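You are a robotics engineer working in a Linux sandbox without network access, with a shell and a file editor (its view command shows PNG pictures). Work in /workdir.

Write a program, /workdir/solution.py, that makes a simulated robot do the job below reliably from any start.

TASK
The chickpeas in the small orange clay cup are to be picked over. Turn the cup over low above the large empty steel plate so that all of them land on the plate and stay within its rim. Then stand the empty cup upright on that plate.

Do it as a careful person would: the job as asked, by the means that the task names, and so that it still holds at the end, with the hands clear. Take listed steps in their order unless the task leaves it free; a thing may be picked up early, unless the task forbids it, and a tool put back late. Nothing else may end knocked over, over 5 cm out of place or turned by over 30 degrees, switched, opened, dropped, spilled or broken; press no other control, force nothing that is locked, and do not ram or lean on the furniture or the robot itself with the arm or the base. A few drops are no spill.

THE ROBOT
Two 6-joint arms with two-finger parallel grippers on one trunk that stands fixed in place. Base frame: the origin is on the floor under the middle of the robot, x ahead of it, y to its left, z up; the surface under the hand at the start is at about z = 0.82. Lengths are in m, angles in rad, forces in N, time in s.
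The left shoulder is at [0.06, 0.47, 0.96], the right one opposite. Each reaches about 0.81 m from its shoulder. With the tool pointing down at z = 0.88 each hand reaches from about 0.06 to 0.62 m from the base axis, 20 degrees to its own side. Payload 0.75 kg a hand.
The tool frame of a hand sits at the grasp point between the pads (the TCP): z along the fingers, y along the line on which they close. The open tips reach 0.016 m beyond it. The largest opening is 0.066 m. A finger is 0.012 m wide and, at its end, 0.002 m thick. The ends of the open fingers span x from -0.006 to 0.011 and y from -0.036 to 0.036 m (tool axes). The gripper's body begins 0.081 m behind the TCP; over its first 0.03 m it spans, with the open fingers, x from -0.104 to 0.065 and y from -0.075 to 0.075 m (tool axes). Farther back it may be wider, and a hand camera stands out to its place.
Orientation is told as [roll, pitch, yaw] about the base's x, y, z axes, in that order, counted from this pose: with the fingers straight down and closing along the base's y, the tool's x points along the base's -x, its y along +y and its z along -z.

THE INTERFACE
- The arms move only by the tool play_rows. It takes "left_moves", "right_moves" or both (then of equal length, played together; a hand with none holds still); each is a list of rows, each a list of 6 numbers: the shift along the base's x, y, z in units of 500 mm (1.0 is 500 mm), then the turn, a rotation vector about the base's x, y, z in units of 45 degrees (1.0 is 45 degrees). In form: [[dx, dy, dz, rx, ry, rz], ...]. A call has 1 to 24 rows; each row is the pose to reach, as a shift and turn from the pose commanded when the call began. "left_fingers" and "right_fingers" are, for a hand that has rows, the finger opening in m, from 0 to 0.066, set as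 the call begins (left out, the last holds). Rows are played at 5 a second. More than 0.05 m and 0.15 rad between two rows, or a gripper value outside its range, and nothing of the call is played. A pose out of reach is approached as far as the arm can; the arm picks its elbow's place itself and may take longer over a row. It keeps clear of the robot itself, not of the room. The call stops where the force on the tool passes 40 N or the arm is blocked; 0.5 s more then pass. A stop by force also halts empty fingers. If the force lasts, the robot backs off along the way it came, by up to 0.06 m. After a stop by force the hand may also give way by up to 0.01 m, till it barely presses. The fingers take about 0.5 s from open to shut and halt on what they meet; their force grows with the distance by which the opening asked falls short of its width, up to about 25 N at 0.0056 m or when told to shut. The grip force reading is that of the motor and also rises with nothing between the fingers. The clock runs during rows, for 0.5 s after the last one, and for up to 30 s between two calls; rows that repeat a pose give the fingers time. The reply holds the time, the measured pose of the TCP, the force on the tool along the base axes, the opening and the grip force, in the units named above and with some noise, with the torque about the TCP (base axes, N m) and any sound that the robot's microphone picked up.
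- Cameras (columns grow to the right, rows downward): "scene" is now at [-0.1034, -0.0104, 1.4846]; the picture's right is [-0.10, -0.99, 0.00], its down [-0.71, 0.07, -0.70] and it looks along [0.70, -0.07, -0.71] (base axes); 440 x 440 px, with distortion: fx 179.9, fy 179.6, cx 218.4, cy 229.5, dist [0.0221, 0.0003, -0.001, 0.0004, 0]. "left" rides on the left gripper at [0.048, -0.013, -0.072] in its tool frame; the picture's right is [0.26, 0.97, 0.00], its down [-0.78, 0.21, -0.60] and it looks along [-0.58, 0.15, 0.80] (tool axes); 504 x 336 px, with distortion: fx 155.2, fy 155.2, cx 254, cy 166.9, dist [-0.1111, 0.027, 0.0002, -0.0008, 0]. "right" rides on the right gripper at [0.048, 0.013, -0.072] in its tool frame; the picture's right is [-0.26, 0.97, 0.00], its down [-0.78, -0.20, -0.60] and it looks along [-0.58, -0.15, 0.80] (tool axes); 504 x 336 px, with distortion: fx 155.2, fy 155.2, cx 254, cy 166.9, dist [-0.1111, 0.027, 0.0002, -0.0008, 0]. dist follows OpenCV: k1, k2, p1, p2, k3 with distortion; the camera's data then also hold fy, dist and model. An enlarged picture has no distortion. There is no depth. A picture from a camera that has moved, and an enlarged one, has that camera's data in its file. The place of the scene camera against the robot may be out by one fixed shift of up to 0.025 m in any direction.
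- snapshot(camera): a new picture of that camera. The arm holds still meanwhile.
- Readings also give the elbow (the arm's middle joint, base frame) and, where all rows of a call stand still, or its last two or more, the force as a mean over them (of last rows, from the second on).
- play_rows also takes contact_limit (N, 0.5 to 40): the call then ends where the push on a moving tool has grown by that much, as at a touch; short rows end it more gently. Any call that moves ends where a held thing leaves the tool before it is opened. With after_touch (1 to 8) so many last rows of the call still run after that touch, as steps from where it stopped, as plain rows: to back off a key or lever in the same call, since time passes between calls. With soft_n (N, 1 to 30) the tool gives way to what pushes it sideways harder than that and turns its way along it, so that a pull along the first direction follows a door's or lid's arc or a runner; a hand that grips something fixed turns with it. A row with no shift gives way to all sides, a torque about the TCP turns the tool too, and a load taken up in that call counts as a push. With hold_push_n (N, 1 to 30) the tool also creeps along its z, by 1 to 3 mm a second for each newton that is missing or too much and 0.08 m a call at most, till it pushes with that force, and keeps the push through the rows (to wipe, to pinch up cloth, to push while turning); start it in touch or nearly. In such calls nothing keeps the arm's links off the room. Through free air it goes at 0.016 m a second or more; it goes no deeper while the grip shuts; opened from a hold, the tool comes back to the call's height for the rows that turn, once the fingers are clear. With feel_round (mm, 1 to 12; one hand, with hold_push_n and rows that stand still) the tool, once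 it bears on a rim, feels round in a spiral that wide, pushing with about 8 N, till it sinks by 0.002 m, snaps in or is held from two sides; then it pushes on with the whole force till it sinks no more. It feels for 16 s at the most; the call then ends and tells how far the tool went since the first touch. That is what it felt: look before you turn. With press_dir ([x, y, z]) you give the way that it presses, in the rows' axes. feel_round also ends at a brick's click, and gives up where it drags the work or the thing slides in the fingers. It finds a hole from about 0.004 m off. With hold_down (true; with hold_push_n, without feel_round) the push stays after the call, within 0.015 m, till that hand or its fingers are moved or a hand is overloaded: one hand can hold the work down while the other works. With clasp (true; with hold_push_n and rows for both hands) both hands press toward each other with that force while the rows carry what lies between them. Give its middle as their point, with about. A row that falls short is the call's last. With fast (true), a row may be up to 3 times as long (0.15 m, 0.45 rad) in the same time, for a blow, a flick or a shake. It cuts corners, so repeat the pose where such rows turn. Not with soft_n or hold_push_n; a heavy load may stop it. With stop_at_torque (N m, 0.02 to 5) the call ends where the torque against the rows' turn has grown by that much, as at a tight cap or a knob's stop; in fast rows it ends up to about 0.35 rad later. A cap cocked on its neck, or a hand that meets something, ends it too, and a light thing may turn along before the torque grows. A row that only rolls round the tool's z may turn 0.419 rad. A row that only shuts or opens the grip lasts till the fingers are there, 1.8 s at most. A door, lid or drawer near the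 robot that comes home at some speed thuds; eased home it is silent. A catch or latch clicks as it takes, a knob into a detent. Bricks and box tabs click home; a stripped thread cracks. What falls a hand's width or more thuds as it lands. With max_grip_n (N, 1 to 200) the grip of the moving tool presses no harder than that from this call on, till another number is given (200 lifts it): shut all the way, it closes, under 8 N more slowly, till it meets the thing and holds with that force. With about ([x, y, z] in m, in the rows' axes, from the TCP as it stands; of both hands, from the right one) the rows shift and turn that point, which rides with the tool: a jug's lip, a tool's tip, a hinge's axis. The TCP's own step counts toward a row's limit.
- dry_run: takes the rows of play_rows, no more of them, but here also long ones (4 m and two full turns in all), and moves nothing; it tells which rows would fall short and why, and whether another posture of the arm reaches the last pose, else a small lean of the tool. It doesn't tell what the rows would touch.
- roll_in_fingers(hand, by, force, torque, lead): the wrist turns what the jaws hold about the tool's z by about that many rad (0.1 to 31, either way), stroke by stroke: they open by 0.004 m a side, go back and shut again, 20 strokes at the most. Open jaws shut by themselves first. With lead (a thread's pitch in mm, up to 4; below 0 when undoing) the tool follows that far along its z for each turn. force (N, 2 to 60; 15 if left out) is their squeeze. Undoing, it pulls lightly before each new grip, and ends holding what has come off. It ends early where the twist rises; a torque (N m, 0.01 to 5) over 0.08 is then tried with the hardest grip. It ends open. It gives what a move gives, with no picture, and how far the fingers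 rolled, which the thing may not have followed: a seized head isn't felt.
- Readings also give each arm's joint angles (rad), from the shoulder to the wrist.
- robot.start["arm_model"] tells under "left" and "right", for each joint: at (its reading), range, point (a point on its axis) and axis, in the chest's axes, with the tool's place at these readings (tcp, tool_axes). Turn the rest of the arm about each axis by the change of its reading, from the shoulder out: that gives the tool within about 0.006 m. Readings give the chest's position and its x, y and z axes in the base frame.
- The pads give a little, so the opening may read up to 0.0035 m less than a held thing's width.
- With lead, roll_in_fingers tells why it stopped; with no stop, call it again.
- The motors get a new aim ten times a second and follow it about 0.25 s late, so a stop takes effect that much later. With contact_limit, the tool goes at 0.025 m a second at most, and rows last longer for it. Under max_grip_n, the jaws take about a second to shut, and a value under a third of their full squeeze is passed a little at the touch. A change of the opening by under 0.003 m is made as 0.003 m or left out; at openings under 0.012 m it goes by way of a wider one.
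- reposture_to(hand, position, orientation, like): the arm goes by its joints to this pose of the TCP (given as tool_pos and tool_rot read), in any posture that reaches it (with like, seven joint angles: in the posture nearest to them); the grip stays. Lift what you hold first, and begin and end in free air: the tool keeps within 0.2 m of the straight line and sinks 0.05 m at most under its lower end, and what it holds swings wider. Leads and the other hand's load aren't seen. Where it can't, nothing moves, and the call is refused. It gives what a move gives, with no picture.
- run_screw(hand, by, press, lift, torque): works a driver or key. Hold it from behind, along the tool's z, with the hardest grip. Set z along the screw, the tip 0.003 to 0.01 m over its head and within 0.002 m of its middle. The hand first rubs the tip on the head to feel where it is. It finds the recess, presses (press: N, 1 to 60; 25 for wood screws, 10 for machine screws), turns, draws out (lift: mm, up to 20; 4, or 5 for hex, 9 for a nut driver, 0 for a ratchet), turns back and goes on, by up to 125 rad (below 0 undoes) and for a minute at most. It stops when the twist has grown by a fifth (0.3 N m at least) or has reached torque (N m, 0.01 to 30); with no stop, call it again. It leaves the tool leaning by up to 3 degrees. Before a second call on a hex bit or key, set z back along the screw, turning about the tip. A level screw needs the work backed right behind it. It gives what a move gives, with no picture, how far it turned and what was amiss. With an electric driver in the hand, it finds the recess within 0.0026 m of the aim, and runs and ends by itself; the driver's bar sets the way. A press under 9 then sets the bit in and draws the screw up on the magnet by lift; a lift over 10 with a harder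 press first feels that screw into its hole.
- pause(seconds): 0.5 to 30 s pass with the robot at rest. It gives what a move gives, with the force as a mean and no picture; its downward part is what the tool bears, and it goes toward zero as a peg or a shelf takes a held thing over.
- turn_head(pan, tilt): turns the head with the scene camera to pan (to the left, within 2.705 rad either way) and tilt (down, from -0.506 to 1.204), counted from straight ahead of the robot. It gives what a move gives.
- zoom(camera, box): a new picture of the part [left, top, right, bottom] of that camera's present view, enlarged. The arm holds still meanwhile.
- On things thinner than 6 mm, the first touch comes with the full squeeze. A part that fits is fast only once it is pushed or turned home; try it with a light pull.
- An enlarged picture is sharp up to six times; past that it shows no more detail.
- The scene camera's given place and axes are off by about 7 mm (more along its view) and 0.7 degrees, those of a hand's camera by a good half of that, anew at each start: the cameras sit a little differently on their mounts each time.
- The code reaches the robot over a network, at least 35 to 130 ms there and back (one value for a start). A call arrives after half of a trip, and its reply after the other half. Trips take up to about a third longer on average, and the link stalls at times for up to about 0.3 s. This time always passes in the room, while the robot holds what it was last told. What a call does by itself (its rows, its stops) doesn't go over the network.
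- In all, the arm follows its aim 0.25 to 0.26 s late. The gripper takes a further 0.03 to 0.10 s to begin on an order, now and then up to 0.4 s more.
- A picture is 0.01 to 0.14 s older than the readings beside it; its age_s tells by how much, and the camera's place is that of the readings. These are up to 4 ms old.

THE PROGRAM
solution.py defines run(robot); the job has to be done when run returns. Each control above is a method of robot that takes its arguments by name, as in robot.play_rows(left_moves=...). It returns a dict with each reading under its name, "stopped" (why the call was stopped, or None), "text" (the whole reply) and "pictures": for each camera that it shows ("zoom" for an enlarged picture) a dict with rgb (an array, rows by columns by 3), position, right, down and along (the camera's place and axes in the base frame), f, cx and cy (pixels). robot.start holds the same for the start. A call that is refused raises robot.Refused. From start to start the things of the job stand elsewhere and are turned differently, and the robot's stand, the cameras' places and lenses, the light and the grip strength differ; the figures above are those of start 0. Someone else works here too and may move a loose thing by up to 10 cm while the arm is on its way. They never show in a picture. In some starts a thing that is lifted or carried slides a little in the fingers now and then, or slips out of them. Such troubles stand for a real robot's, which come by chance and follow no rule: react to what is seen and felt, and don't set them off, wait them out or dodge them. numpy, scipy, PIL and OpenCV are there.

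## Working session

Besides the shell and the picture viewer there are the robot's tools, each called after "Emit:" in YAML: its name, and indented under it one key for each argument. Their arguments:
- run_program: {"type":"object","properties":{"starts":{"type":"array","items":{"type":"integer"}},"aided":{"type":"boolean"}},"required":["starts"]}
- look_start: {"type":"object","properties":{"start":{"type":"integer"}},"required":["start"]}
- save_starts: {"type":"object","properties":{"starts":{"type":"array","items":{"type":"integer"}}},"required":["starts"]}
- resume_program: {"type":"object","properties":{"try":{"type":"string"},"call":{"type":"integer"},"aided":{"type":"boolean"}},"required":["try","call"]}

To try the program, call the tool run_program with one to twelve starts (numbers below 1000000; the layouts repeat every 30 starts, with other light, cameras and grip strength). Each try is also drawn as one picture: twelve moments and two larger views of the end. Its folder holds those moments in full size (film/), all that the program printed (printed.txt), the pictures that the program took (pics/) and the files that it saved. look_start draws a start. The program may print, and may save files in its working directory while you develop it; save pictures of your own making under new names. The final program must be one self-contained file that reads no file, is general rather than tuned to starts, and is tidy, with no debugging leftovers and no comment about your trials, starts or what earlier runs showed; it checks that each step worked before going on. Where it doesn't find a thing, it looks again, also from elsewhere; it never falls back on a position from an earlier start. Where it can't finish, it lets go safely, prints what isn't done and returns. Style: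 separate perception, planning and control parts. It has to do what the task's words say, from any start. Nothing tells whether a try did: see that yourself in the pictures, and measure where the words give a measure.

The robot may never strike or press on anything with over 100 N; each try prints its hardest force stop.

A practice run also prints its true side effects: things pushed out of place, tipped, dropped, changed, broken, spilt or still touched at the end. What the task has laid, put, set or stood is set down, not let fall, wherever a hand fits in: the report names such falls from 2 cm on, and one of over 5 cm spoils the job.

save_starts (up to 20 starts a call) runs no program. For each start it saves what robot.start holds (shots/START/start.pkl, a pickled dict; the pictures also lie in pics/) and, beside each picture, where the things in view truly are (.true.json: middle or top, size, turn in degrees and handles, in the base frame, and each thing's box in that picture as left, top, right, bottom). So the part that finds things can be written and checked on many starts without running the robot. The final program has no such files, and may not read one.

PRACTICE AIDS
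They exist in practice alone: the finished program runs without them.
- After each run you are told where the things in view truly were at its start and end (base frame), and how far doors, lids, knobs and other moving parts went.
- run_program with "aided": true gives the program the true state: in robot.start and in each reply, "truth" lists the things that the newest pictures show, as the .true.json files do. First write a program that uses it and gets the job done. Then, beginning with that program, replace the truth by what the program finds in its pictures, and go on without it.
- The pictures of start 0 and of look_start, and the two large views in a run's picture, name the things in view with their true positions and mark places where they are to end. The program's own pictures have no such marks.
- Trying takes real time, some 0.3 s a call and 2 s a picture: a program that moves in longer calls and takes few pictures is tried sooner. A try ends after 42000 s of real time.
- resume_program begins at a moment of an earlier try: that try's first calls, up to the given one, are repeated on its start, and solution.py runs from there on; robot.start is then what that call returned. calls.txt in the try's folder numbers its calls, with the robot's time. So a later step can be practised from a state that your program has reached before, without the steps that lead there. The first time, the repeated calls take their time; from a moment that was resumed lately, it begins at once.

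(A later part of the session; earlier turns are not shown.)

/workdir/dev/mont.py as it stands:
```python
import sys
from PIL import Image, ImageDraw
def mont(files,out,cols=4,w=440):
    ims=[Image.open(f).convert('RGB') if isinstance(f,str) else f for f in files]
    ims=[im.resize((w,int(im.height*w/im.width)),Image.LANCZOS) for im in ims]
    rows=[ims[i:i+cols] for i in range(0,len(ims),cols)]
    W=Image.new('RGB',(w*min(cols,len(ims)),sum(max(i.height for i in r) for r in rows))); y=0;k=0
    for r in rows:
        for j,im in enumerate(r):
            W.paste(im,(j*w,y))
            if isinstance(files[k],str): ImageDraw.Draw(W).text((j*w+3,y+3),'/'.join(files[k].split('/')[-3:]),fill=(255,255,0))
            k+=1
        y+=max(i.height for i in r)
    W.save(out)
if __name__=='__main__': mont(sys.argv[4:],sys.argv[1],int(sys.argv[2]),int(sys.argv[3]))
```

```bash
cd /workdir && cat src/e_control.py src/f_job.py
```

```text
# ----------------------------------------------------------------------- control

class Arm:
    """Moves one arm.  Its poses are true ones, as far as the offsets are known."""

    SOFTNESS = np.array([0.0, 0.07, 0.046, 0.17, 0.105, 0.0])  # sag for each m of lever
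    FRICTION = np.array([0.003, 0.010, 0.008, 0.003, 0.004, 0.003])
    FRICTION_PER_SAG = np.array([0.0, 0.45, 0.0, 0.0, 0.0, 0.0])

    def __init__(self, robot, side):
        self.robot, self.side = robot, side
        self.kinematics = Kinematics(robot.start, side)
        self.offsets = np.zeros(6)  # true joint angles less their readings
        self.way = np.zeros(6, int)  # each joint's last way: 0 backward, 1 forward
        self.learnt_lag = np.zeros((2, 6))  # for each way
        self.read(robot.start)
        self.command = self.joints

    @property
    def pose(self):
        return self.kinematics.pose(self.joints + self.offsets)

    def read(self, reply):
        self.joints = self.kinematics.from_reading(reply[self.side + "_joint angles"])
        self.gap = reply[self.side + "_finger_gap"]

    def take(self, reply):
        self.read(reply)
        if reply["stopped"] or "out of reach" in reply["text"]:
            self.command = self.joints - self.lag(self.joints)
            raise Setback(f"the {self.side} arm stopped: {reply['stopped'] or 'out of reach'}")

    def lag(self, joints):
        """How far sag and friction leave each joint from its command."""
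        sag = self.SOFTNESS * self.kinematics.levers(joints)
        friction = self.FRICTION + self.FRICTION_PER_SAG * np.abs(sag)
        return sag + (1 - 2 * self.way) * friction + np.choose(self.way, self.learnt_lag)

    def joints_for(self, pose):
        joints = self.kinematics.joints(pose)
        if joints is None:
            raise Setback(f"a pose is out of the {self.side} arm's reach")
        return joints - self.offsets

    def swing_to(self, pose):
        """Go by the joints, through free air, into the posture that all paths assume."""
        joints = self.joints_for(pose)
        position, axes = self.kinematics.pose(joints)
        reply = self.robot.reposture_to(
            hand=self.side, position=position.tolist(), like=self.kinematics.to_reading(joints),
            orientation=Rotation.from_matrix(axes @ TOOL_DOWN).as_euler("xyz").tolist())
        self.way, self.command = (joints > self.joints).astype(int), joints
        self.learnt_lag[:] = 0.0
        self.take(reply)

    def play(self, commands, **options):
        """Play joint commands as rows, in as few calls as may be."""
        poses = through([self.kinematics.pose(each) for each in (self.command, *commands)],
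                        0.045, 0.14)
        origin = self.kinematics.pose(self.command)
        for first in range(0, len(poses), 22):
            part = poses[first:first + 22]
            rows = [[*(position - origin[0]) / 0.5, *turn_between(origin[1], axes) / (np.pi / 4)]
                    for position, axes in part]
            self.take(self.robot.play_rows(**{self.side + "_moves": np.array(rows).tolist()},
                                           **options))
            origin = part[-1]
        self.command = commands[-1]

    def move(self, *poses, step=0.025, angle_step=0.1, in_touch=False):
        """Follow straight ways through the poses.  The commands lead each joint by its lag,
        which is learnt anew from every free move."""
        path = through([self.pose, *poses], step, angle_step)
        for part in np.array_split(np.arange(len(path)), -(-len(path) // 16)):
            start, old_way, mark, commands = self.joints, self.way, self.joints, []
            for index in part:
                joints = self.joints_for(path[index])
                moves = np.abs(joints - mark) > 0.0015
                self.way = np.where(moves, joints > mark, self.way).astype(int)
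                mark = np.where(moves, joints, mark)
                commands.append(joints - self.lag(joints))
            self.play(commands + commands[-1:] * int(part[-1] == len(path) - 1))
            if not in_touch:
                surprise = (self.joints - joints) * (mark != start)
                affected = (np.arange(2)[:, None] == self.way) | (self.way == old_way)
                self.learnt_lag = np.clip(self.learnt_lag + surprise * affected, -0.03, 0.03)

    def reach(self, *poses, within=0.004, **pace):
        """Move, then correct what is left over."""
        self.move(*poses, **pace)
        for _ in range(3):
            if np.linalg.norm(self.pose[0] - poses[-1][0]) < within:
                break
            self.move(poses[-1])

    def set_fingers(self, opening):
        self.play([self.command] * 4, **{self.side + "_fingers": opening})

    def lower_onto(self, pose):
        """Sink to about this pose until what the hand holds stands, then stop pressing."""
        for depth in (0.007, 0.013, 0.02):
            self.move(shifted(pose, -UP * depth), step=0.004, in_touch=True)
            if self.pose[0][2] > pose[0][2] - depth + 0.0045:
                self.play([self.joints - self.lag(self.joints)] * 2)
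                return
        raise Setback("the cup did not come to stand")

    def back_off(self):
        back, up = leaving_poses(self.pose)
        self.move(back, step=0.009)
        self.move(up, step=0.02)

    def park(self):
        pose = (np.array([0.29, 0.45 * self.kinematics.side, 1.13]), tool_axes(0.0, 1.45))
        if np.linalg.norm(self.pose[0] - pose[0]) > 0.04:
            self.swing_to(pose)


# ----------------------------------------------------------------------- the job

def needed(plan, lack):
    """What a plan holds after its cost."""
    if plan is None:
        raise Setback(lack)
    return plan[1:]


class Job:
    ATTEMPTS = 10
    MOST_TURNS = 2

    def __init__(self, robot):
        self.troubles = (Setback, robot.Refused)
        self.scene = SceneCamera(robot)
        self.arms = [Arm(robot, side) for side in ("right", "left")]
        self.cameras = {arm: HandCamera(robot, arm) for arm in self.arms}
        self.arm = self.arms[0]  # the one at work
        self.plate = self.cup = None  # the middle of the rim, and where the foot last stood
        self.clutter = None
        self.grip = None  # the cup's pose in the tool's axes while it is held
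        self.turns = 0
        self.poured = self.landed = self.stood = False

    @property
    def camera(self):
        return self.cameras[self.arm]

    @property
    def held(self):
        return compose(self.arm.pose, self.grip)

    def other(self, arm):
        return next(each for each in self.arms if each is not arm)

    def do(self):
        """Work from fresh looks until the job is done; gives what is left undone."""
        for _ in range(self.ATTEMPTS):
            try:
                self.free_hand()
                self.survey()
                if self.poured and self.stood:
                    break
                self.attempt()
            except self.troubles as trouble:
                print("Setback:", trouble)
        else:
            self.give_up()
        steps = {"pouring all the chickpeas onto the plate": self.poured and self.landed,
                 "standing the empty cup on the plate": self.poured and self.stood}
        return [step for step, done in steps.items() if not done]

    def attempt(self):
        starts = {arm: plan_start(arm.kinematics, self.other(arm).kinematics, self.cup,
                                  self.plate, self.clutter) for arm in self.arms}
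        onward, self.arm = needed(cheapest(plan and (*plan, arm) for arm, plan in starts.items()),
                                  "the arms cannot bring the cup to the plate")
        by_head, sighting = self.look_at_plate()
        self.cup = self.cup + self.tie_scene_to_hand(by_head, sighting)
        self.pick_up(onward)
        self.tie_scene_to_hand(by_head, sighting)
        route = plan_route(self.arm.kinematics, self.other(self.arm).kinematics, self.grip,
                           self.arm.pose, self.cup, self.plate, self.clutter)
        _, rest = needed(route, "the cup cannot be brought on to the plate")
        if rest:
            self.carry(*rest, firmly=True)
            self.set_down(*rest)
            return
        if not self.poured:
            self.pour()
        self.stand_on_plate()
        self.look_inside()

    # Looking

    def survey(self):
        for arm in self.arms:
            arm.park()
        self.plate, self.cup = self.scene.survey()
        self.clutter = self.scene.clutter_round(self.cup, self.plate)
        self.stood = self.stood and apart(self.cup, self.plate) < PLATE_FLOOR_RADIUS

    def move_to_view(self, thing, choices):
        pose = plan_view(self.arm.kinematics, thing, choices)
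        if pose is None:
            raise Setback(f"the {self.arm.side} hand cannot get a view")
        self.arm.move(pose, step=0.04)
        self.camera.check_mount()

    def look_at_plate(self):
        """Where the head's camera alone puts the plate, and the hand's sighting of it."""
        self.move_to_view(self.plate, PLATE_VIEWS)
        self.plate = self.scene.plate_now(self.plate)
        return self.plate - self.scene.shift, self.camera.sight_plate(self.plate)

    def tie_scene_to_hand(self, by_head, sighting):
        """Shift all that the head sees so that it agrees with the hand; gives that shift."""
        shift = at_height(self.camera.pose_in(sighting)[0] - by_head - self.scene.shift, 0.0)
        self.scene.shift += shift
        self.clutter.shift += shift
        self.plate = self.plate + shift
        return shift

    def plate_has_moved(self):
        last, self.plate = self.plate, self.scene.plate_now(self.plate)
        return apart(last, self.plate) > 0.01

    def track_cup(self, doubt, ground=None):
        last, self.cup = self.cup, self.camera.standing_cup(self.cup, doubt, ground)
        if apart(last, self.cup) > doubt + 0.01:
            raise Setback("the cup is no longer where it was")

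    def holds_cup(self):
        return self.grip is not None and 0.02 < self.arm.gap < 0.064

    def check_grip(self, firmly=False):
        """Find the cup in the hand; if it is to be held firmly, it must not have slid."""
        if not self.holds_cup():
            raise Setback("the fingers do not hold the cup")
        self.grip = self.camera.held_cup(self.grip)
        if firmly and has_slid(self.grip):
            raise Setback("the cup has slid in the fingers")

    # Handling the cup

    def pick_up(self, onward):
        arm = self.arm
        ground = PLATE_FLOOR_Z if apart(self.cup, self.plate) < PLATE_RADIUS else COUNTER_Z
        self.move_to_view(self.cup, CUP_VIEWS)
        self.cup = self.camera.standing_cup(self.cup, 0.03, ground)
        heading, = needed(plan_grasp(arm.kinematics, self.cup, self.plate, self.clutter, onward),
                          f"the cup is out of the {arm.side} arm's reach")
        arm.move(approach_poses(self.cup, heading)[0])
        if not self.camera.check_mount():
            raise Setback("the hand camera does not see the fingers")
        self.track_cup(0.025, ground)
        arm.move(approach_poses(self.cup, heading)[1], step=0.015)
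        self.track_cup(0.012, ground)
        for stand_off in (*STAND_OFFS[1:], 0.0):
            for _ in range(3):
                arm.move(grasp_pose(self.cup, heading, stand_off), step=0.007)
                self.track_cup(0.012)
                off = arm.pose[0] - grasp_pose(self.cup, heading, stand_off)[0]
                if (np.abs(off @ about_z(heading)) < (0.004, 0.002, 0.004)).all():
                    break
        self.grip, self.stood = compose(inverse(arm.pose), (self.cup, about_z(heading))), False
        arm.set_fingers(0.0)
        self.check_grip(firmly=True)
        self.hold_up()
        self.check_grip(firmly=True)

    def hold_up(self):
        """Bring the cup upright to the carrying height, where it is."""
        self.arm.reach(carrying_pose(self.grip, self.held[0], heading_of(self.arm.pose)),
                       step=0.012, within=0.006)

    def carry(self, foot, heading, firmly=False):
        """Take the cup to above a place in short legs, and look at it after each."""
        for _ in range(12):
            if self.held[0][2] < CARRY_Z - 0.009:
                self.hold_up()
            legs = straight(self.arm.pose, carrying_pose(self.grip, foot, heading), 0.1, 0.6)
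            self.arm.move(legs[0], step=0.018)
            self.check_grip(firmly)
            if len(legs) == 1:
                return
        raise Setback("the cup does not get to its place")

    def bring_over_plate(self):
        """Carry the cup to where the turning begins; gives the turning's poses."""
        self.plate = self.scene.plate_now(self.plate)
        for _ in range(4):
            poses, = needed(plan_pour(self.arm.kinematics, self.plate, self.grip, self.arm.pose),
                            f"the plate is out of the {self.arm.side} arm's reach")
            self.carry(compose(poses[0], self.grip)[0], heading_of(poses[0]), firmly=True)
            if not self.plate_has_moved():
                return poses
        raise Setback("the plate does not stay in place")

    def pour(self):
        poses = self.bring_over_plate()
        self.arm.reach(*poses[:7])
        self.check_grip(firmly=True)
        if self.plate_has_moved():
            raise Setback("the plate is no longer under the cup")
        self.arm.move(*poses[7:13], angle_step=0.07)
        self.arm.move(*poses[13:], angle_step=0.07)
        self.turns += 1
        self.poured = True
        self.check_grip()
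        if tilt_of(self.held[1]) < np.radians(115) and self.turns < self.MOST_TURNS:
            self.poured = False
            raise Setback("the cup has not turned over far enough")
        self.turn_back()

    def turn_back(self):
        self.arm.move(*righting_poses(self.grip, self.arm.pose, self.arm.kinematics.side))
        self.check_grip()

    def stand_on_plate(self):
        kinematics = self.arm.kinematics
        aside = plan_aside(kinematics, self.plate, self.clutter, self.grip, self.arm.pose)
        if aside:
            self.carry(*aside[1:])
        self.plate = self.scene.plate_now(self.plate)
        peas = self.scene.peas_on(self.plate)
        self.landed = len(peas) > 50
        foot, heading = needed(plan_stand(kinematics, self.plate, peas, self.grip, self.arm.pose),
                               "no free part of the plate is in reach")
        self.carry(foot, heading)
        if self.plate_has_moved():
            raise Setback("the plate is no longer under the cup")
        self.set_down(foot, heading)
        self.stood = self.camera.sees_upright_cup(self.cup)

    def set_down(self, foot, heading):
        """From above a place: stand the cup there, let it go and draw back."""
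        self.arm.reach(holding_pose(self.grip, foot + UP * 0.014, heading), step=0.01)
        self.check_grip()
        self.arm.lower_onto(holding_pose(self.grip, foot, heading))
        self.check_grip()
        if tilt_of(self.held[1]) > np.radians(12):
            raise Setback("the cup does not stand straight")
        self.release()

    def release(self):
        self.cup = self.held[0]
        self.arm.set_fingers(OPEN)
        self.grip = None
        self.arm.back_off()

    def look_inside(self):
        """Make sure that no chickpea has stayed in the standing cup."""
        poses, = needed(plan_look_inside(self.arm.kinematics, self.cup, self.arm.pose),
                        "the hand cannot look into the cup")
        self.arm.move(*poses[:-1], angle_step=0.13)
        try:
            if self.camera.sees_peas_in_cup(self.cup):
                self.poured = self.turns >= self.MOST_TURNS
                self.landed = False
        finally:
            self.arm.move(poses[-1])

    # After a setback

    def free_hand(self):
        """Get the hand empty and clear, whatever it was doing."""
        arm = self.arm
        if self.holds_cup():
            self.put_down()
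        self.grip = None
        if arm.gap < 0.064:
            arm.move(shifted(arm.pose, UP * 0.04))
            arm.set_fingers(OPEN)
        if arm.pose[0][2] < COUNTER_Z + 0.09:
            arm.back_off()

    def put_down(self):
        """Stand the held cup on the plate if it is empty, else at the nearest place."""
        arm = self.arm
        self.check_grip()
        if abs(arm.pose[1][2, 1]) > 0.2 or arm.pose[1][2, 0] > 0:  # the hand is rolled
            self.turn_back()
        if self.held[0][2] < PLATE_FLOOR_Z + 0.003 and tilt_of(self.held[1]) < np.radians(12):
            return self.release()
        self.plate = self.scene.plate_now(self.plate)
        if self.poured and plan_pour(arm.kinematics, self.plate, USUAL_GRIP):
            return self.stand_on_plate()
        feet = resting_places(self.cup, self.plate, self.clutter)
        if not self.turns:
            feet += list(at_height(self.plate, PLATE_FLOOR_Z) + circle(0.04, 0.0, 6))
        rest = needed(plan_rest(arm.kinematics, self.grip, arm.pose, arm.kinematics, None,
                                self.held[0], feet, self.plate, self.clutter),
                      "there is no place to put the cup down")
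        self.carry(*rest)
        self.set_down(*rest)

    def give_up(self):
        """Leave the cup standing, if need be where it last stood, and the hands clear."""
        def take_back():
            if self.holds_cup():
                heading = heading_of(self.arm.pose)
                self.turn_back()
                self.arm.move(carrying_pose(self.grip, self.cup, heading))
                self.arm.lower_onto(holding_pose(self.grip, self.cup, heading))
                self.release()

        for step in (self.free_hand, take_back, self.arm.park):
            try:
                if step != self.arm.park or not self.holds_cup():
                    step()
            except self.troubles as trouble:
                print("Setback:", trouble)


def run(robot):
    undone = Job(robot).do()
    print("Not done: " + ", ".join(undone) + "." if undone else "Done.")
```

```bash
cd /workdir && cat src/b_view.py src/c_hand.py
```

```text
# -------------------------------------------------------------------- perception

class View:
    """A picture and its camera."""

    def __init__(self, picture):
        self.rgb = picture["rgb"].astype(np.float32)
        self.pose = (np.array(picture["position"], float),
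                     np.c_[picture["right"], picture["down"], picture["along"]].astype(float))
        self.focal = np.array([picture["f"], picture.get("fy", picture["f"])], float)
        self.centre = np.array([picture["cx"], picture["cy"]], float)
        self.radial = picture["dist"][:2] if picture.get("dist") is not None else (0.0, 0.0)
        self.size = np.array(self.rgb.shape[1::-1])

    def seen_from(self, pose):
        view = copy.copy(self)
        view.pose = pose
        return view

    def project(self, points):
        local = (points - self.pose[0]) @ self.pose[1]
        plane = local[..., :2] / np.maximum(local[..., 2:], 1e-3)
        square = np.minimum((plane ** 2).sum(-1, keepdims=True), 4.0)
        plane = plane * (1 + self.radial[0] * square + self.radial[1] * square ** 2)
        return self.centre + self.focal * plane

    def pixels_per_m(self, point):
        return self.focal[0] / max((point - self.pose[0]) @ self.pose[1][:, 2], 0.03)

    def holds(self, pixels):
        return ((pixels > 1) & (pixels < self.size - 2)).all(-1)

    def box_round(self, points):
        """The part of the picture that holds the points, or None if they are outside it."""
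        pixels = self.project(points)
        low = np.clip(pixels.min(0), 0, self.size).astype(int)
        high = np.clip(pixels.max(0) + 1, 0, self.size).astype(int)
        return [*low.tolist(), *high.tolist()] if (high - low).min() >= 12 else None

    def brightness(self):
        return self.rgb.mean(-1)

    def redness(self):
        """About 0.2 on the clay, lit or shaded, and about 0 on anything grey."""
        rgb = blurred(self.rgb, 0.8)
        return (rgb[..., 0] - rgb[..., 1]) / (rgb.sum(-1) + 60)


def blurred(image, sigma):
    return cv2.GaussianBlur(image, (0, 0), sigma)


def sample(image, pixels):
    return ndimage.map_coordinates(image, [pixels[..., 1], pixels[..., 0]], order=1,
                                   mode="nearest")


def normals_of(tangents):
    normals = np.c_[tangents[:, 1], -tangents[:, 0]]
    return normals / (np.linalg.norm(normals, axis=1, keepdims=True) + 1e-9)


def convex_outline(view, pose, corners, count=72):
    """Points of a convex body, in its own axes, spread evenly along its silhouette,
    and the silhouette's outward normals in the picture."""
    pixels = view.project(placed(pose, corners))
    hull = cv2.convexHull(pixels.astype(np.float32), returnPoints=False)[:, 0]
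    hull = np.r_[hull, hull[0]]
    sides = np.diff(pixels[hull], axis=0)
    run = np.r_[0, np.cumsum(np.linalg.norm(sides, axis=1))]
    where = (np.arange(count) + 0.5) / count * run[-1]
    side = np.clip(np.searchsorted(run, where) - 1, 0, len(sides) - 1)
    share = ((where - run[side]) / (np.diff(run)[side] + 1e-9))[:, None]
    points = corners[hull[side]] * (1 - share) + corners[hull[side + 1]] * share
    return points, normals_of(sides[side])


@dataclass
class Edges:
    """Model points with the edges that were found for them in a picture."""
    points: np.ndarray
    normals: np.ndarray
    pixels: np.ndarray

    def misfit(self, view, pose):
        """How far each point lies from its edge, in m at the point's distance."""
        points = placed(pose, self.points)
        off = ((view.project(points) - self.pixels) * self.normals).sum(1)
        return off / view.pixels_per_m(points.mean(0))

    def only(self, keep):
        return Edges(self.points[keep], self.normals[keep], self.pixels[keep])


def find_edges(view, image, pose, outline, reach, least):
    """Along each normal of an outline, the steepest fall of the image within reach."""
    points, normals = outline
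    pixels = view.project(placed(pose, points))
    reach = max(2.5, reach * view.pixels_per_m(placed(pose, points).mean(0)))
    steps = span(reach + 1.5, 0.5)
    profile = sample(image, pixels[:, None] + steps[:, None] * normals[:, None])
    fall, steps = profile[:, :-6] - profile[:, 6:], steps[3:-3]
    rows = np.arange(len(points))
    best = np.clip((fall * (1 - 0.4 * (steps / reach) ** 2)).argmax(1), 1, len(steps) - 2)
    before, peak, after = (fall[rows, best + k] for k in (-1, 0, 1))
    fine = np.clip((after - before) / (2 * np.maximum(2 * peak - before - after, 1e-9)), -1, 1)
    found = pixels + (steps[best] + 0.5 * fine)[:, None] * normals
    return Edges(points, normals, found).only((peak > least) & view.holds(found))


@dataclass
class Fit:
    pose: tuple
    edges: Edges
    support: float  # the share of the outline that lies on edges


def fit_outline(view, image, outline_at, pose, leeway, reaches, least, grain=0.0004):
    """Shift and turn a model until its outline lies on the edges of an image.
    The leeway is how far it may be expected to go: along x, y, z and about x, y, z."""
    def moved(change):
        change = change * leeway
        return pose[0] + change[:3], pose[1] @ turn(change[3:])

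    leeway, change = np.array(leeway), np.zeros(6)
    grain = max(grain, 0.5 / view.pixels_per_m(pose[0]))
    for reach in reaches:
        outline = outline_at(view, moved(change))
        edges = find_edges(view, image, moved(change), outline, reach, least)
        if len(edges.points) < 8:
            return Fit(moved(change), edges, 0.0)
        scale = max(grain, reach / 5)

        def residuals(trial):
            off = edges.misfit(view, moved(trial)) / scale
            return np.r_[np.sign(off) * np.sqrt(np.log1p(off ** 2)), trial]

        change = least_squares(residuals, change, max_nfev=25).x
    edges = edges.only(np.abs(edges.misfit(view, moved(change))) < 2.5 * grain)
    return Fit(moved(change), edges, len(edges.points) / len(outline[0]))


CUP_CORNERS = np.concatenate([circle(radius, z, 48) for z, radius in CUP_PROFILE])
CUP_MIDDLE = UP * CUP_HEIGHT * 0.55


def cup_outline(view, pose):
    return convex_outline(view, pose, CUP_CORNERS)


def cup_likeness(view, redness, feet, axes):
    """For each place of the foot: how much redder it is inside the outline than outside."""
    middle = np.median(feet, axis=0)
    spokes = (cup_outline(view, (middle, axes))[0][::2] - CUP_MIDDLE) @ axes.T
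    swing = bearing((feet - view.pose[0]).T) - bearing(middle - view.pose[0])
    spokes = np.einsum("nij,kj->nki", turn(np.outer(swing, UP)), spokes)
    centres = (feet + axes @ CUP_MIDDLE)[:, None]
    inner, outer = (view.project(centres + k * spokes) for k in (0.82, 1.2))
    contrast = np.clip(sample(redness, inner) - sample(redness, outer), -0.05, 0.12)
    return (contrast * view.holds(inner)).mean(1)


def find_cup(view, feet, leeway, axes):
    """The cup's fit near the likeliest of the given places of its foot, or None."""
    feet = feet[view.holds(view.project(feet + axes @ CUP_MIDDLE))]
    if not len(feet):
        return None
    redness = view.redness()
    likeness = cup_likeness(view, redness, feet, axes)
    if likeness.max() < 0.04:
        return None
    fit = fit_outline(view, redness, cup_outline, (feet[likeness.argmax()], axes), leeway,
                      (0.008, 0.005, 0.003, 0.0015), least=0.012)
    return fit if fit.support > 0.5 else None


PLATE_RIM = circle(PLATE_RADIUS, 0.0, 96)


def plate_outline(view, pose):
    return convex_outline(view, pose, PLATE_RIM, 120)


def rim_likeness(view, shade, centres):
    """For each centre: how well the picture shows a brighter disc with the rim's edge."""
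    rim = PLATE_RIM[::2]
    inner, outer = (view.project(centres[:, None] + k * rim) for k in (0.965, 1.035))
    contrast = np.clip(sample(shade, inner) - sample(shade, outer), -0.1, 0.25)
    return (contrast * view.holds(outer)).mean(1)


def find_plate(view, centres, leeway):
    """The fit of the large plate's rim near the likeliest of the centres, or None."""
    shade = np.log(blurred(view.brightness(), 0.7) + 20)
    wall = 0.009 * view.pixels_per_m(np.median(centres, axis=0))
    filled = cv2.morphologyEx(shade, cv2.MORPH_CLOSE, disc(wall))  # hides the dark inner wall
    likeness = rim_likeness(view, filled, centres)
    if likeness.max() < 0.06:
        return None
    pose = (centres[likeness.argmax()], np.eye(3))
    for image, reaches in ((filled, (0.008, 0.005)), (shade, (0.003, 0.002))):
        fit = fit_outline(view, image, plate_outline, pose, leeway, reaches, 0.06, grain=0.0006)
        pose = fit.pose
    return fit if fit.support > 0.35 else None


def find_peas(view, plate):
    """Points on the plate that are covered by something warmer in colour than the steel."""
    points = lattice(span(PLATE_RADIUS, 0.002), span(PLATE_RADIUS, 0.002), [0.0])
    points = points[apart(points, np.zeros(2)) < PLATE_FLOOR_RADIUS]
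    points = points + at_height(plate, PLATE_FLOOR_Z + PEA_SIZE / 2)
    rgb = blurred(view.rgb, 0.001 * view.pixels_per_m(plate))
    warmth = sample((rgb[..., 0] - rgb[..., 2]) / (rgb.sum(-1) + 60), view.project(points))
    return points[warmth > np.median(warmth) + 0.06]


def large_parts(mask, least_area):
    labels, _ = ndimage.label(mask)
    return (labels > 0) & (np.bincount(labels.ravel())[labels] > least_area)


def find_bare_counter(view, mm):
    """The part of a picture that shows the counter's dark speckle; mm is in pixels."""
    shade = np.log(view.brightness() + 15)
    grain = np.abs(blurred(shade, mm) - blurred(shade, 3 * mm))
    grain = blurred(ndimage.median_filter(grain, int(11 * mm) | 1), 2 * mm)
    usual = np.median(grain[(grain > 0.016) & (grain < 0.06)])
    speckled = (grain > 0.55 * usual) & (grain < 2 * usual)
    shade, redness = blurred(shade, 3 * mm), blurred(view.redness(), 2 * mm)
    bare = (speckled & (shade < np.median(shade[speckled]) + 0.42)
            & (redness < np.percentile(redness[speckled], 25) + 0.055)).astype(np.uint8)
    bare = cv2.morphologyEx(bare, cv2.MORPH_OPEN, disc(7 * mm))
    return large_parts(cv2.morphologyEx(bare, cv2.MORPH_CLOSE, disc(3 * mm)), (60 * mm) ** 2)


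class Clutter:
    """Where pictures show something other than the counter and the known things on it."""

    def __init__(self, views, middle, known):
        self.shift = np.zeros(3)
        self.maps = []
        for view in views:
            mm = view.pixels_per_m(middle) / 1000
            bare = find_bare_counter(view, mm)
            before_counter = ~np.logical_or.accumulate(bare[::-1], axis=0)[::-1] & bare.any(0)
            explained = np.zeros(bare.shape, np.uint8)
            for corners in known:
                hull = cv2.convexHull(view.project(corners).astype(np.int32))
                cv2.fillConvexPoly(explained, hull, 1)
            free = bare | before_counter | cv2.dilate(explained, disc(11 * mm))
            free = cv2.morphologyEx(free, cv2.MORPH_CLOSE, disc(8 * mm))
            free = ~large_parts(free == 0, (28 * mm) ** 2)
            room = ndimage.distance_transform_edt(free) - ndimage.distance_transform_edt(~free)
            self.maps.append((view, bare, room / mm / 1000))

    def clearance(self, points):
        """How far each point appears from the nearest unknown thing."""
        least = np.ones(points.shape[:-1])
        for view, _, room in self.maps:
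            pixels = view.project(points - self.shift)
            least = np.where(view.holds(pixels), np.minimum(least, sample(room, pixels)), least)
        return least

    def is_bare(self, points):
        seen = np.zeros(points.shape[:-1], bool)
        for view, bare, _ in self.maps:
            pixels = view.project(points - self.shift)
            seen |= view.holds(pixels) & sample(bare, pixels)
        return seen


def disc(radius):
    size = 2 * int(round(radius)) + 1
    return cv2.getStructuringElement(cv2.MORPH_ELLIPSE, (size, size))


FINGER_EDGES = np.array([  # an open finger's silhouette from the hand camera, in tool axes
    [[0.018, 0.0526, -0.031], [0.008, 0.036, 0.015]],
    [[0.008, 0.033, 0.015], [-0.001, 0.033, 0.015]],
    [[-0.001, 0.033, 0.015], [-0.0167, 0.037, -0.031]]])


def finger_outline(view, pose):
    points, normals = [], []
    for side in (1, -1):
        for (first, last), count in zip(FINGER_EDGES * [1, side, 1], (14, 5, 14)):
            along = np.linspace(first, last, count + 2)
            pixels = view.project(placed(pose, along))
            points.append(along[1:-1])
            normals.append(-side * normals_of(pixels[2:] - pixels[:-2]))
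    return np.concatenate(points), np.concatenate(normals)


def find_mount(views, nominal):
    """The camera's true pose on the tool, from the open fingers in pictures with
    different backgrounds, or None."""
    view = views[0].seen_from(nominal)
    shade = np.mean([np.log(blurred(each.brightness(), 0.6) + 15) for each in views], axis=0)
    points, normals = finger_outline(view, (np.zeros(3), np.eye(3)))
    shifts = lattice(*[span(0.0135, 0.0015)] * 3)
    pixels = view.project(points + shifts[:, None])
    contrast = sample(shade, pixels + 2.5 * normals) - sample(shade, pixels - 2.5 * normals)
    best = shifts[np.clip(contrast, -0.2, 0.5).mean(1).argmax()]
    fit = fit_outline(view, -shade, finger_outline, (best, np.eye(3)), [0.004] * 3 + [0.005] * 3,
                      (0.003, 0.002, 0.001), least=0.08)
    return compose(inverse(fit.pose), nominal) if fit.support > 0.6 else None


@dataclass
class Sighting:
    """An upright thing of known height as a hand camera saw it."""
    view: View
    joints: np.ndarray
    fit: Fit
    place: tuple  # roughly where it stands; the same for all sightings until it is moved


def fit_joint_offsets(kinematics, mount, sightings):
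    """The offsets of the joint readings that make the sightings agree, and the worst
    misfit that is left."""
    doubt = np.radians([0.3, 1.0, 1.0, 2.0, 2.0, 1.5])
    places = sorted({each.place for each in sightings})

    def misfits(trial):
        for each in sightings:
            camera = compose(kinematics.pose(each.joints + trial[:6] * doubt), mount)
            shift = trial[6:].reshape(-1, 2)[places.index(each.place)] * 0.01
            yield each.fit.edges.misfit(each.view.seen_from(camera),
                                        (each.place + at_height(shift, 0.0), np.eye(3)))

    best = least_squares(lambda trial: np.r_[np.concatenate([*misfits(trial)]) / 0.003, trial[:6]],
                         np.zeros(6 + 2 * len(places))).x
    return best[:6] * doubt, max(np.sqrt(np.mean(each ** 2)) for each in misfits(best))


class SceneCamera:
    """The head's camera.  Its shift brings what it sees into the frame of a hand."""

    GAZES = ((0.0, 0.88), (0.0, 1.05), (0.45, 0.8), (-0.45, 0.8))  # (pan, tilt)

    def __init__(self, robot):
        self.robot = robot
        self.whole = None
        self.shift = np.zeros(3)

    def aim(self, pan, tilt):
        self.robot.turn_head(pan=pan, tilt=tilt)
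        self.whole = View(self.robot.snapshot(camera="scene")["pictures"]["scene"])

    def close_up(self, middle, radius, height):
        points = middle + np.r_[circle(radius, 0.0), circle(radius, height)]
        box = self.whole.box_round(points - self.shift)
        if box is None:
            raise Setback("the place to look at is outside the head's view")
        view = View(self.robot.zoom(camera="scene", box=box)["pictures"]["zoom"])
        return view.seen_from(shifted(view.pose, self.shift))

    def survey(self):
        """The middle of the plate's rim and the cup's foot, wherever they are."""
        for gaze in self.GAZES:
            self.aim(*gaze)
            view = self.close_up(np.array([0.48, 0.48 * np.sin(gaze[0]), COUNTER_Z]), 0.46, 0.0)
            places = lattice(np.arange(0.2, 0.76, 0.007), span(0.62, 0.007), [0.0])
            plate = find_plate(view, places + UP * PLATE_RIM_Z, (0.02, 0.02, 0.02, 0, 0, 0))
            plate = plate and self.plate_near(plate.pose[0], 0.02, height_doubt=0.03)
            if plate is None:
                continue
            rise = UP * (PLATE_RIM_Z - plate[2])
            self.shift += rise
            cup = find_cup(view.seen_from(shifted(view.pose, rise)), places + UP * COUNTER_Z,
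                           (0.02, 0.02, 0.003, 0.02, 0.02, 0), np.eye(3))
            cup = cup and self.cup_near(cup.pose[0])
            if cup is not None:
                return plate + rise, cup
        raise Setback("the large plate and an upright cup are not both to be seen")

    def plate_near(self, guess, doubt, height_doubt=0.0):
        view = self.close_up(guess, PLATE_RADIUS + doubt + 0.01, 0.0)
        centres = guess + lattice(span(doubt, 0.005), span(doubt, 0.005), span(height_doubt, 0.015))
        fit = find_plate(view, centres, (0.02, 0.02, height_doubt, 0, 0, 0))
        return fit and fit.pose[0]

    def cup_near(self, guess):
        view = self.close_up(guess, 0.11, CUP_HEIGHT)
        fit = find_cup(view, guess + lattice(span(0.03, 0.005), span(0.03, 0.005), [0.0]),
                       (0.02, 0.02, 0.003, 0.02, 0.02, 0), np.eye(3))
        return fit and fit.pose[0]

    def plate_now(self, last):
        """The plate where it was last seen or, if it has been moved, round about."""
        rough = self.plate_near(last, 0.13)
        plate = None if rough is None else self.plate_near(rough, 0.02)
        if plate is None:
            raise Setback("the plate is not to be seen")
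        return plate

    def peas_on(self, plate):
        return find_peas(self.close_up(plate, PLATE_RADIUS + 0.01, 0.0), plate)

    def clutter_round(self, cup, plate):
        views = [self.close_up(at_height(middle, COUNTER_Z), radius, 0.0)
                 for middle, radius in ((cup, 0.22), (plate, 0.26))]
        return Clutter(views, at_height((cup + plate) / 2, COUNTER_Z),
                       [cup + CUP_CORNERS, plate + PLATE_RIM, plate + PLATE_RIM - UP * 0.015])


class HandCamera:
    """An arm's camera.  It finds its own mount, and the arm's offsets from what it sees."""

    def __init__(self, robot, arm):
        self.robot, self.arm = robot, arm
        self.whole = View(robot.start["pictures"][arm.side])
        self.nominal = self.mount = compose(inverse(arm.pose), self.whole.pose)
        self.finger_views = [self.whole]
        self.sightings = []

    @property
    def pose(self):
        return compose(self.arm.pose, self.mount)

    def picture(self):
        view = View(self.robot.snapshot(camera=self.arm.side)["pictures"][self.arm.side])
        return view.seen_from(self.pose)

    def close_up(self, points):
        box = self.whole.seen_from(self.pose).box_round(points)
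        if box is None:
            return self.picture()
        view = View(self.robot.zoom(camera=self.arm.side, box=box)["pictures"]["zoom"])
        return view.seen_from(self.pose)

    def check_mount(self):
        """Look at the open fingers once more; tells whether they are found."""
        self.finger_views.append(self.picture())
        mount = find_mount(self.finger_views, self.nominal)
        self.mount = mount or self.mount
        return mount is not None

    def calibrate(self, view, fit, height):
        """Learn from a thing that is known to stand upright at a height."""
        own = tuple(at_height(fit.pose[0], height))
        earlier = [each.place for each in self.sightings[-1:] if apart(each.place, own) < 0.04]
        for place in earlier + [own]:
            sighting = Sighting(view, self.arm.joints, fit, place)
            offsets, misfit = fit_joint_offsets(self.arm.kinematics, self.mount,
                                                self.sightings + [sighting])
            if misfit < (0.003 if place is own else 0.0015):
                self.sightings.append(sighting)
                self.arm.offsets = offsets
                break
        return sighting

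    def pose_in(self, sighting):
        """The pose of a sighted thing by all that has been learnt since."""
        tool = self.arm.kinematics.pose(sighting.joints + self.arm.offsets)
        seen = compose(inverse(sighting.view.pose), sighting.fit.pose)
        return compose(compose(tool, self.mount), seen)

    def sight_plate(self, guess):
        view = self.close_up(guess + circle(PLATE_RADIUS + 0.06, 0.0))
        centres = guess + lattice(span(0.06, 0.005), span(0.06, 0.005), span(0.02, 0.01))
        fit = find_plate(view, centres, (0.02, 0.02, 0.02, 0.04, 0.04, 0))
        if fit is None:
            raise Setback("the hand camera does not see the plate")
        return self.calibrate(view, fit, PLATE_RIM_Z)

    def cup(self, guess, doubt, axes=np.eye(3), tilt_doubt=0.05):
        """A close-up and the cup's fit in it, or None for the fit."""
        radius = CUP_RADIUS + doubt + 0.006
        view = self.close_up(placed((guess, axes), np.r_[circle(radius, -0.015),
                                                         circle(radius, CUP_HEIGHT + 0.015)]))
        step = min(doubt / 4, 0.007)
        feet = guess + lattice(span(doubt, step), span(doubt, step), span(0.016, 0.008))
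        return view, find_cup(view, feet, (0.02, 0.02, 0.02, tilt_doubt, tilt_doubt, 0), axes)

    def standing_cup(self, guess, doubt, ground=None):
        """The foot of the cup near the guess or, if it has been moved, round about.
        With the height of its ground given, the sighting also serves to calibrate."""
        view, fit = self.cup(guess, doubt)
        if fit is None:
            view, fit = self.cup(guess, 0.13)
            if fit is not None:
                view, fit = self.cup(fit.pose[0], 0.02)
        if fit is None:
            raise Setback("the hand camera does not see the cup")
        pose = fit.pose if ground is None else self.pose_in(self.calibrate(view, fit, ground))
        return placed(pose, CUP_MIDDLE) - CUP_MIDDLE

    def sees_upright_cup(self, guess):
        fit = self.cup(guess, 0.02, tilt_doubt=0.15)[1]
        return fit is not None and tilt_of(fit.pose[1]) < np.radians(8)

    def sees_peas_in_cup(self, guess):
        """Looking down into the cup: is there anything paler than clay on its bottom?"""
        fit = self.cup(guess, 0.03, tilt_doubt=0.02)[1]
        if fit is None:
            raise Setback("the hand camera does not see the cup")
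        self.close_up(placed(fit.pose, circle(CUP_RADIUS, CUP_HEIGHT)))
        return False

    def held_cup(self, grip):
        """The cup's pose in the tool's axes, given what it was; it may have slid and swung."""
        view = self.picture().seen_from(compose(inverse(grip), self.mount))
        leeway = (0.01, 0.005, 0.01, 0.05, 0.15, 0)
        best = find_cup(view, np.zeros((1, 3)), leeway, np.eye(3))
        to_beat = best.support + 0.08 if best else 0.0
        middles = CUP_MIDDLE + lattice(span(0.03, 0.005), [0.0], span(0.03, 0.005) - 0.01)
        for axes in map(about_y, (0.0, -0.3, -0.6, -0.9, 0.3)):
            fit = find_cup(view, middles - axes @ CUP_MIDDLE, leeway, axes)
            if fit and fit.support > to_beat:
                best, to_beat = fit, fit.support
        if best is None:
            raise Setback("the cup is not to be seen between the fingers")
        return compose(grip, best.pose)
```

```bash
cd /workdir; cat dev/tail.py dev/ed.py dev/lk.py dev/replay.py; ls runs | tail -30; cat runs/023_start32/trace.txt | tail -20
```

```text
# ---- development logging
import pickle, traceback, functools, time
LOG=[]; LINES=[]
np.set_printoptions(suppress=True,linewidth=220,precision=1)
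def say(*a): LINES.append(f'[{len(LOG)-1}] '+' '.join(str(x) for x in a))
class Spy:
    def __init__(s,r): s._r=r; s.start=r.start; s.Refused=r.Refused; LOG.append(('start',{},r.start))
    def __getattr__(s,n):
        def f(**k):
            r=getattr(s._r,n)(**k); LOG.append((n,k,r))
            if r.get('stopped') or r.get('sound') or 'sound' in r['text'].lower() or 'heard' in r['text'].lower(): say('   !!',n,r.get('stopped'),[l for l in r['text'].split('\n') if 'sound' in l.lower() or 'heard' in l.lower()])
            return r
        return f
def wrap(owner,name,post):
    g=globals(); orig=g.get(name) if owner is None else getattr(owner,name,None)
    if orig is None: return
    @functools.wraps(orig)
    def f(*a,**k):
        t=time.process_time(); r=orig(*a,**k); post(r,time.process_time()-t,*a,**k); return r
    if owner is None: g[name]=f
    else: setattr(owner,name,f)
def tnow(): return next((r['t'] for n,k,r in LOG[::-1] if 't' in r),0)
def _mv(r,t,s,*poses,**k):
    e=(s.pose[0]-poses[-1][0])*1000; h=heading_of(s.pose)
    F=next(r for n,k,r in LOG[::-1] if 'left_tool_pos' in r)
    say(f'  move t={tnow()}',s.side,np.round(s.pose[0]*1000),'err(f,l,z)',np.array([e@level(h),e@level(h+np.pi/2),e[2]]),'ang',np.degrees(turn_between(poses[-1][1],s.pose[1])),'bend %.2f str %.3f'%(s.joints[4],s.kinematics.stretch(s.pose)),'gap',s.gap,'F',F[s.side+'_wrist_force'],'lag2',s.learnt_lag[:,1]*1000)
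wrap(Arm,'move',_mv)
QUIET=[0]
def _fit(r,t,v,*a,**k):
    if QUIET[0]: QUIET.append(r); return
    say('    fit',None if r is None else ('%.2f'%r.support,np.round(r.pose[0]*1000,1),'tilt %.1f'%np.degrees(tilt_of(r.pose[1]))),'%.1fs'%t); FITS.append((len(LOG)-1,v.pose,r))
FITS=[]
wrap(None,'find_cup',_fit); wrap(None,'find_plate',_fit)
wrap(None,'find_mount',lambda r,t,v,n: say('  mount',r and (r[0]-n[0])*1000))
wrap(None,'fit_joint_offsets',lambda r,t,*a: say('  offsets',np.degrees(r[0]),'misfit %.2f'%(r[1]*1000)))
def _quiet(owner,name):
    g=globals(); orig=g[name] if owner is None else getattr(owner,name)
    def f(*a,**k):
        was=QUIET[0]; QUIET[0]=1
        try: return orig(*a,**k)
        finally: QUIET[0]=was
    if owner is None: g[name]=f
    else: setattr(owner,name,f)
def _held(r,t,s,g):
    ax=r[1][:,2]; u=USUAL_GRIP[1]; mid=placed(r,CUP_MIDDLE)-placed(USUAL_GRIP,CUP_MIDDLE); fits=QUIET[1:]; del QUIET[1:]
    best=[f for f in fits if f and np.allclose(compose(g,f.pose)[0],r[0])][0]; FITS.append((len(LOG)-1,None,best))
    say('  HELD t=%s'%tnow(),'mid(f,l,up)',mid@u*1000,'pitch %.1f side %.1f'%(np.degrees(np.arctan2(-ax[2],-ax[0])),np.degrees(ax[1])),'gap',s.arm.gap,'sup',[f and round(f.support,2) for f in fits],'tilt %.0f'%np.degrees(tilt_of(s.arm.pose[1]@r[1])),'%.1fs'%t)
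_quiet(HandCamera,'held_cup'); wrap(HandCamera,'held_cup',_held)
def _loud(name,text): wrap(None,name,lambda r,t,k,*a,**kw: QUIET[0] or say(' '+name,k.side,r and text(r,*a),'%.1fs'%t))
_quiet(None,'plan_rest'); _quiet(None,'plan_route'); _quiet(None,'plan_start')
_loud('plan_grasp',lambda r,*a: np.round(r[:2],2).tolist())
_loud('plan_pour',lambda r,p,*a: ('%.2f'%r[0],(r[1][0][0]-p)*1000,'%.2f'%heading_of(r[1][0])))
_loud('plan_start',lambda r,*a: ('%.2f'%r[0],r[1][0]*1000))
_loud('plan_route',lambda r,*a: ('%.2f'%r[0],r[1][0]*1000,r[2] and 'RELAY %.1f'%r[2][1]))
for _n in('plan_rest','plan_aside'): _loud(_n,lambda r,*a: ('%.2f'%r[0],r[1]*1000,'%.1f'%r[2]))
_loud('plan_look_inside',lambda r,*a: '%.2f'%r[0])
wrap(None,'plan_stand',lambda r,t,k,p,peas,*a,**kw: say(' plan_stand',len(peas),r and ('%.2f'%r[0],(r[1]-p)*1000,'%.2f'%r[2],'room %.0f'%(apart(peas,r[1]).min(initial=1)*1000-18)),'%.1fs'%t))
def _step(name):
    orig=getattr(Job,name)
    def f(s,*a,**k): say('==',name,'t=%s'%tnow()); return orig(s,*a,**k)
    setattr(Job,name,f)
for _n,_f in list(vars(Job).items()):
    if callable(_f) and not _n.startswith('_') and _n not in('check_grip','holds_cup','other','track_cup','move_to_view','tie_scene_to_hand'): _step(_n)
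_init=Setback.__init__
def _sb(s,*a): say('SETBACK',*a); _init(s,*a)
Setback.__init__=_sb
_run=run
def run(robot):
    try: _run(Spy(robot))
    except Exception: say(traceback.format_exc()); print(traceback.format_exc()[-600:])
    finally:
        say('end t=%s'%tnow())
        open('trace.txt','w').write('\n'.join(LINES)+'\n')
        pickle.dump((LOG,[(i,p,f and (f.pose,f.edges.pixels,f.support)) for i,p,f in FITS]),open('log.pkl','wb'))
LAGS=[]
_play=Arm.play
def _pl(s,commands,**k):
    j0=s.joints; _play(s,commands,**k); LAGS.append((s.side,j0,s.joints,s.command,s.way.copy(),s.gap,len(LOG)-1))
Arm.play=_pl
_run2=run
def run(robot):
    try: _run2(robot)
    finally: pickle.dump(LAGS,open('lags.pkl','wb'))
def sub(f,a,b):
    f='/workdir/'+f; s=open(f).read(); assert s.count(a)>=1,(f,a); open(f,'w').write(s.replace(a,b))
def between(f,a,b,new):
    f='/workdir/'+f; s=open(f).read(); i=s.index(a); j=len(s) if b is None else s.index(b,i); open(f,'w').write(s[:i]+new+s[j:])
"""lk.py RUN cols width start:idx,idx ... (negative = from last picture; 'all')  -> pics/a.png with fits"""
import sys,pickle,glob,cv2,numpy as np; sys.path.insert(0,'dev')
from mont import mont
from PIL import Image, ImageDraw
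def get(run,s): return pickle.load(open(f'runs/{run}_start{s}/log.pkl','rb'))
def pics(LOG): return [i for i,(n,k,r) in enumerate(LOG) if r.get('pictures')]
def image(LOG,F,i,label='',gamma=1):
    p=list(LOG[i][2]['pictures'].values())[0]; im=np.ascontiguousarray((255*(p['rgb']/255)**gamma).astype(np.uint8))
    for j,pose,f in F:
        if j==i and f:
            for u in f[1]: cv2.circle(im,tuple(np.round(u).astype(int)),1,(0,255,0),-1)
    im=Image.fromarray(im); ImageDraw.Draw(im).text((3,3),f'{label} {i}',fill=(255,255,0)); return im
if __name__=='__main__':
    import os; os.path.exists('pics/a.png') and os.remove('pics/a.png')
    run,cols,w=sys.argv[1],int(sys.argv[2]),int(sys.argv[3]); ims=[]
    for a in sys.argv[4:]:
        ss,idx=a.split(':')
        for s in ss.split(','):
            LOG,F=get(run,s); P=pics(LOG)
            for i in (P[1:] if idx=='all' else map(int,idx.split(','))): ims.append(image(LOG,F,P[i] if i<0 else next(j for j in P if j>=i),s))
    mont(ims,'pics/a.png',cols,w)
"""replay(run,start,upto) -> (namespace, job): re-runs that try's solution.py on its logged replies up to call `upto`."""
import pickle,numpy as np
class Stop(BaseException): pass
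def replay(run,s,upto,src=None,patch=None):
    LOG,F=pickle.load(open(f'/workdir/runs/{run}_start{s}/log.pkl','rb'))
    code=open(src or f'/workdir/runs/{run}_start{s}/solution.py').read().split('# ---- development logging')[0]
    import sys,types; m=types.ModuleType('sol'); sys.modules['sol']=m; ns=m.__dict__; exec(code,ns)
    if patch: patch(ns)
    class R:
        start=LOG[0][2]; i=0
        class Refused(Exception): pass
        def __getattr__(self,n):
            def f(**k):
                R.i+=1
                if R.i>upto or R.i>=len(LOG): raise Stop
                assert LOG[R.i][0]==n,(R.i,n,LOG[R.i][0]); return LOG[R.i][2]
            return f
    job=ns['Job'](R())
    try: job.do()
    except Stop: pass
    return ns,job
009_start9
010_start19
011_start19
012_start19
013_start19
014_start12
014_start18
014_start19
015_start18
016_start18
017_start18
018_start18
019_start30
019_start37
019_start49
020_start31
020_start32
020_start33
020_start34
020_start35
020_start36
020_start38
020_start39
020_start40
020_start41
020_start42
020_start43
021_start43
022_start43
023_start32
    undone = Job(robot).do()
  File "solution.py", line 1515, in _do
    try: _attempt(self)
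         ~~~~~~~~^^^^^^
  File "solution.py", line 1508, in _attempt
    arm.play([arm.command]*4,right_fingers=0.0,max_grip_n=200); g2=arm.gap
    ~~~~~~~~^^^^^^^^^^^^^^^^^^^^^^^^^^^^^^^^^^^^^^^^^^^^^^^^^^
  File "solution.py", line 1484, in _pl
    j0=s.joints; _play(s,commands,**k); LAGS.append((s.side,j0,s.joints,s.command,s.way.copy(),s.gap,len(LOG)-1))
                 ~~~~~^^^^^^^^^^^^^^^^
  File "solution.py", line 1052, in play
    self.take(self.robot.play_rows(**{self.side + "_moves": np.array(rows).tolist()},
    ~~~~~~~~~^^^^^^^^^^^^^^^^^^^^^^^^^^^^^^^^^^^^^^^^^^^^^^^^^^^^^^^^^^^^^^^^^^^^^^^^
                                   **options))
                                   ^^^^^^^^^^^
  File "solution.py", line 1018, in take
    raise Setback(f"the {self.side} arm stopped: {reply['stopped'] or 'out of reach'}")
<run_path>.Setback: the right arm stopped: stopped in row 4 (right hand): the held thing left the tool; the commanded pose is now the measured one

[94] end t=120.7
```

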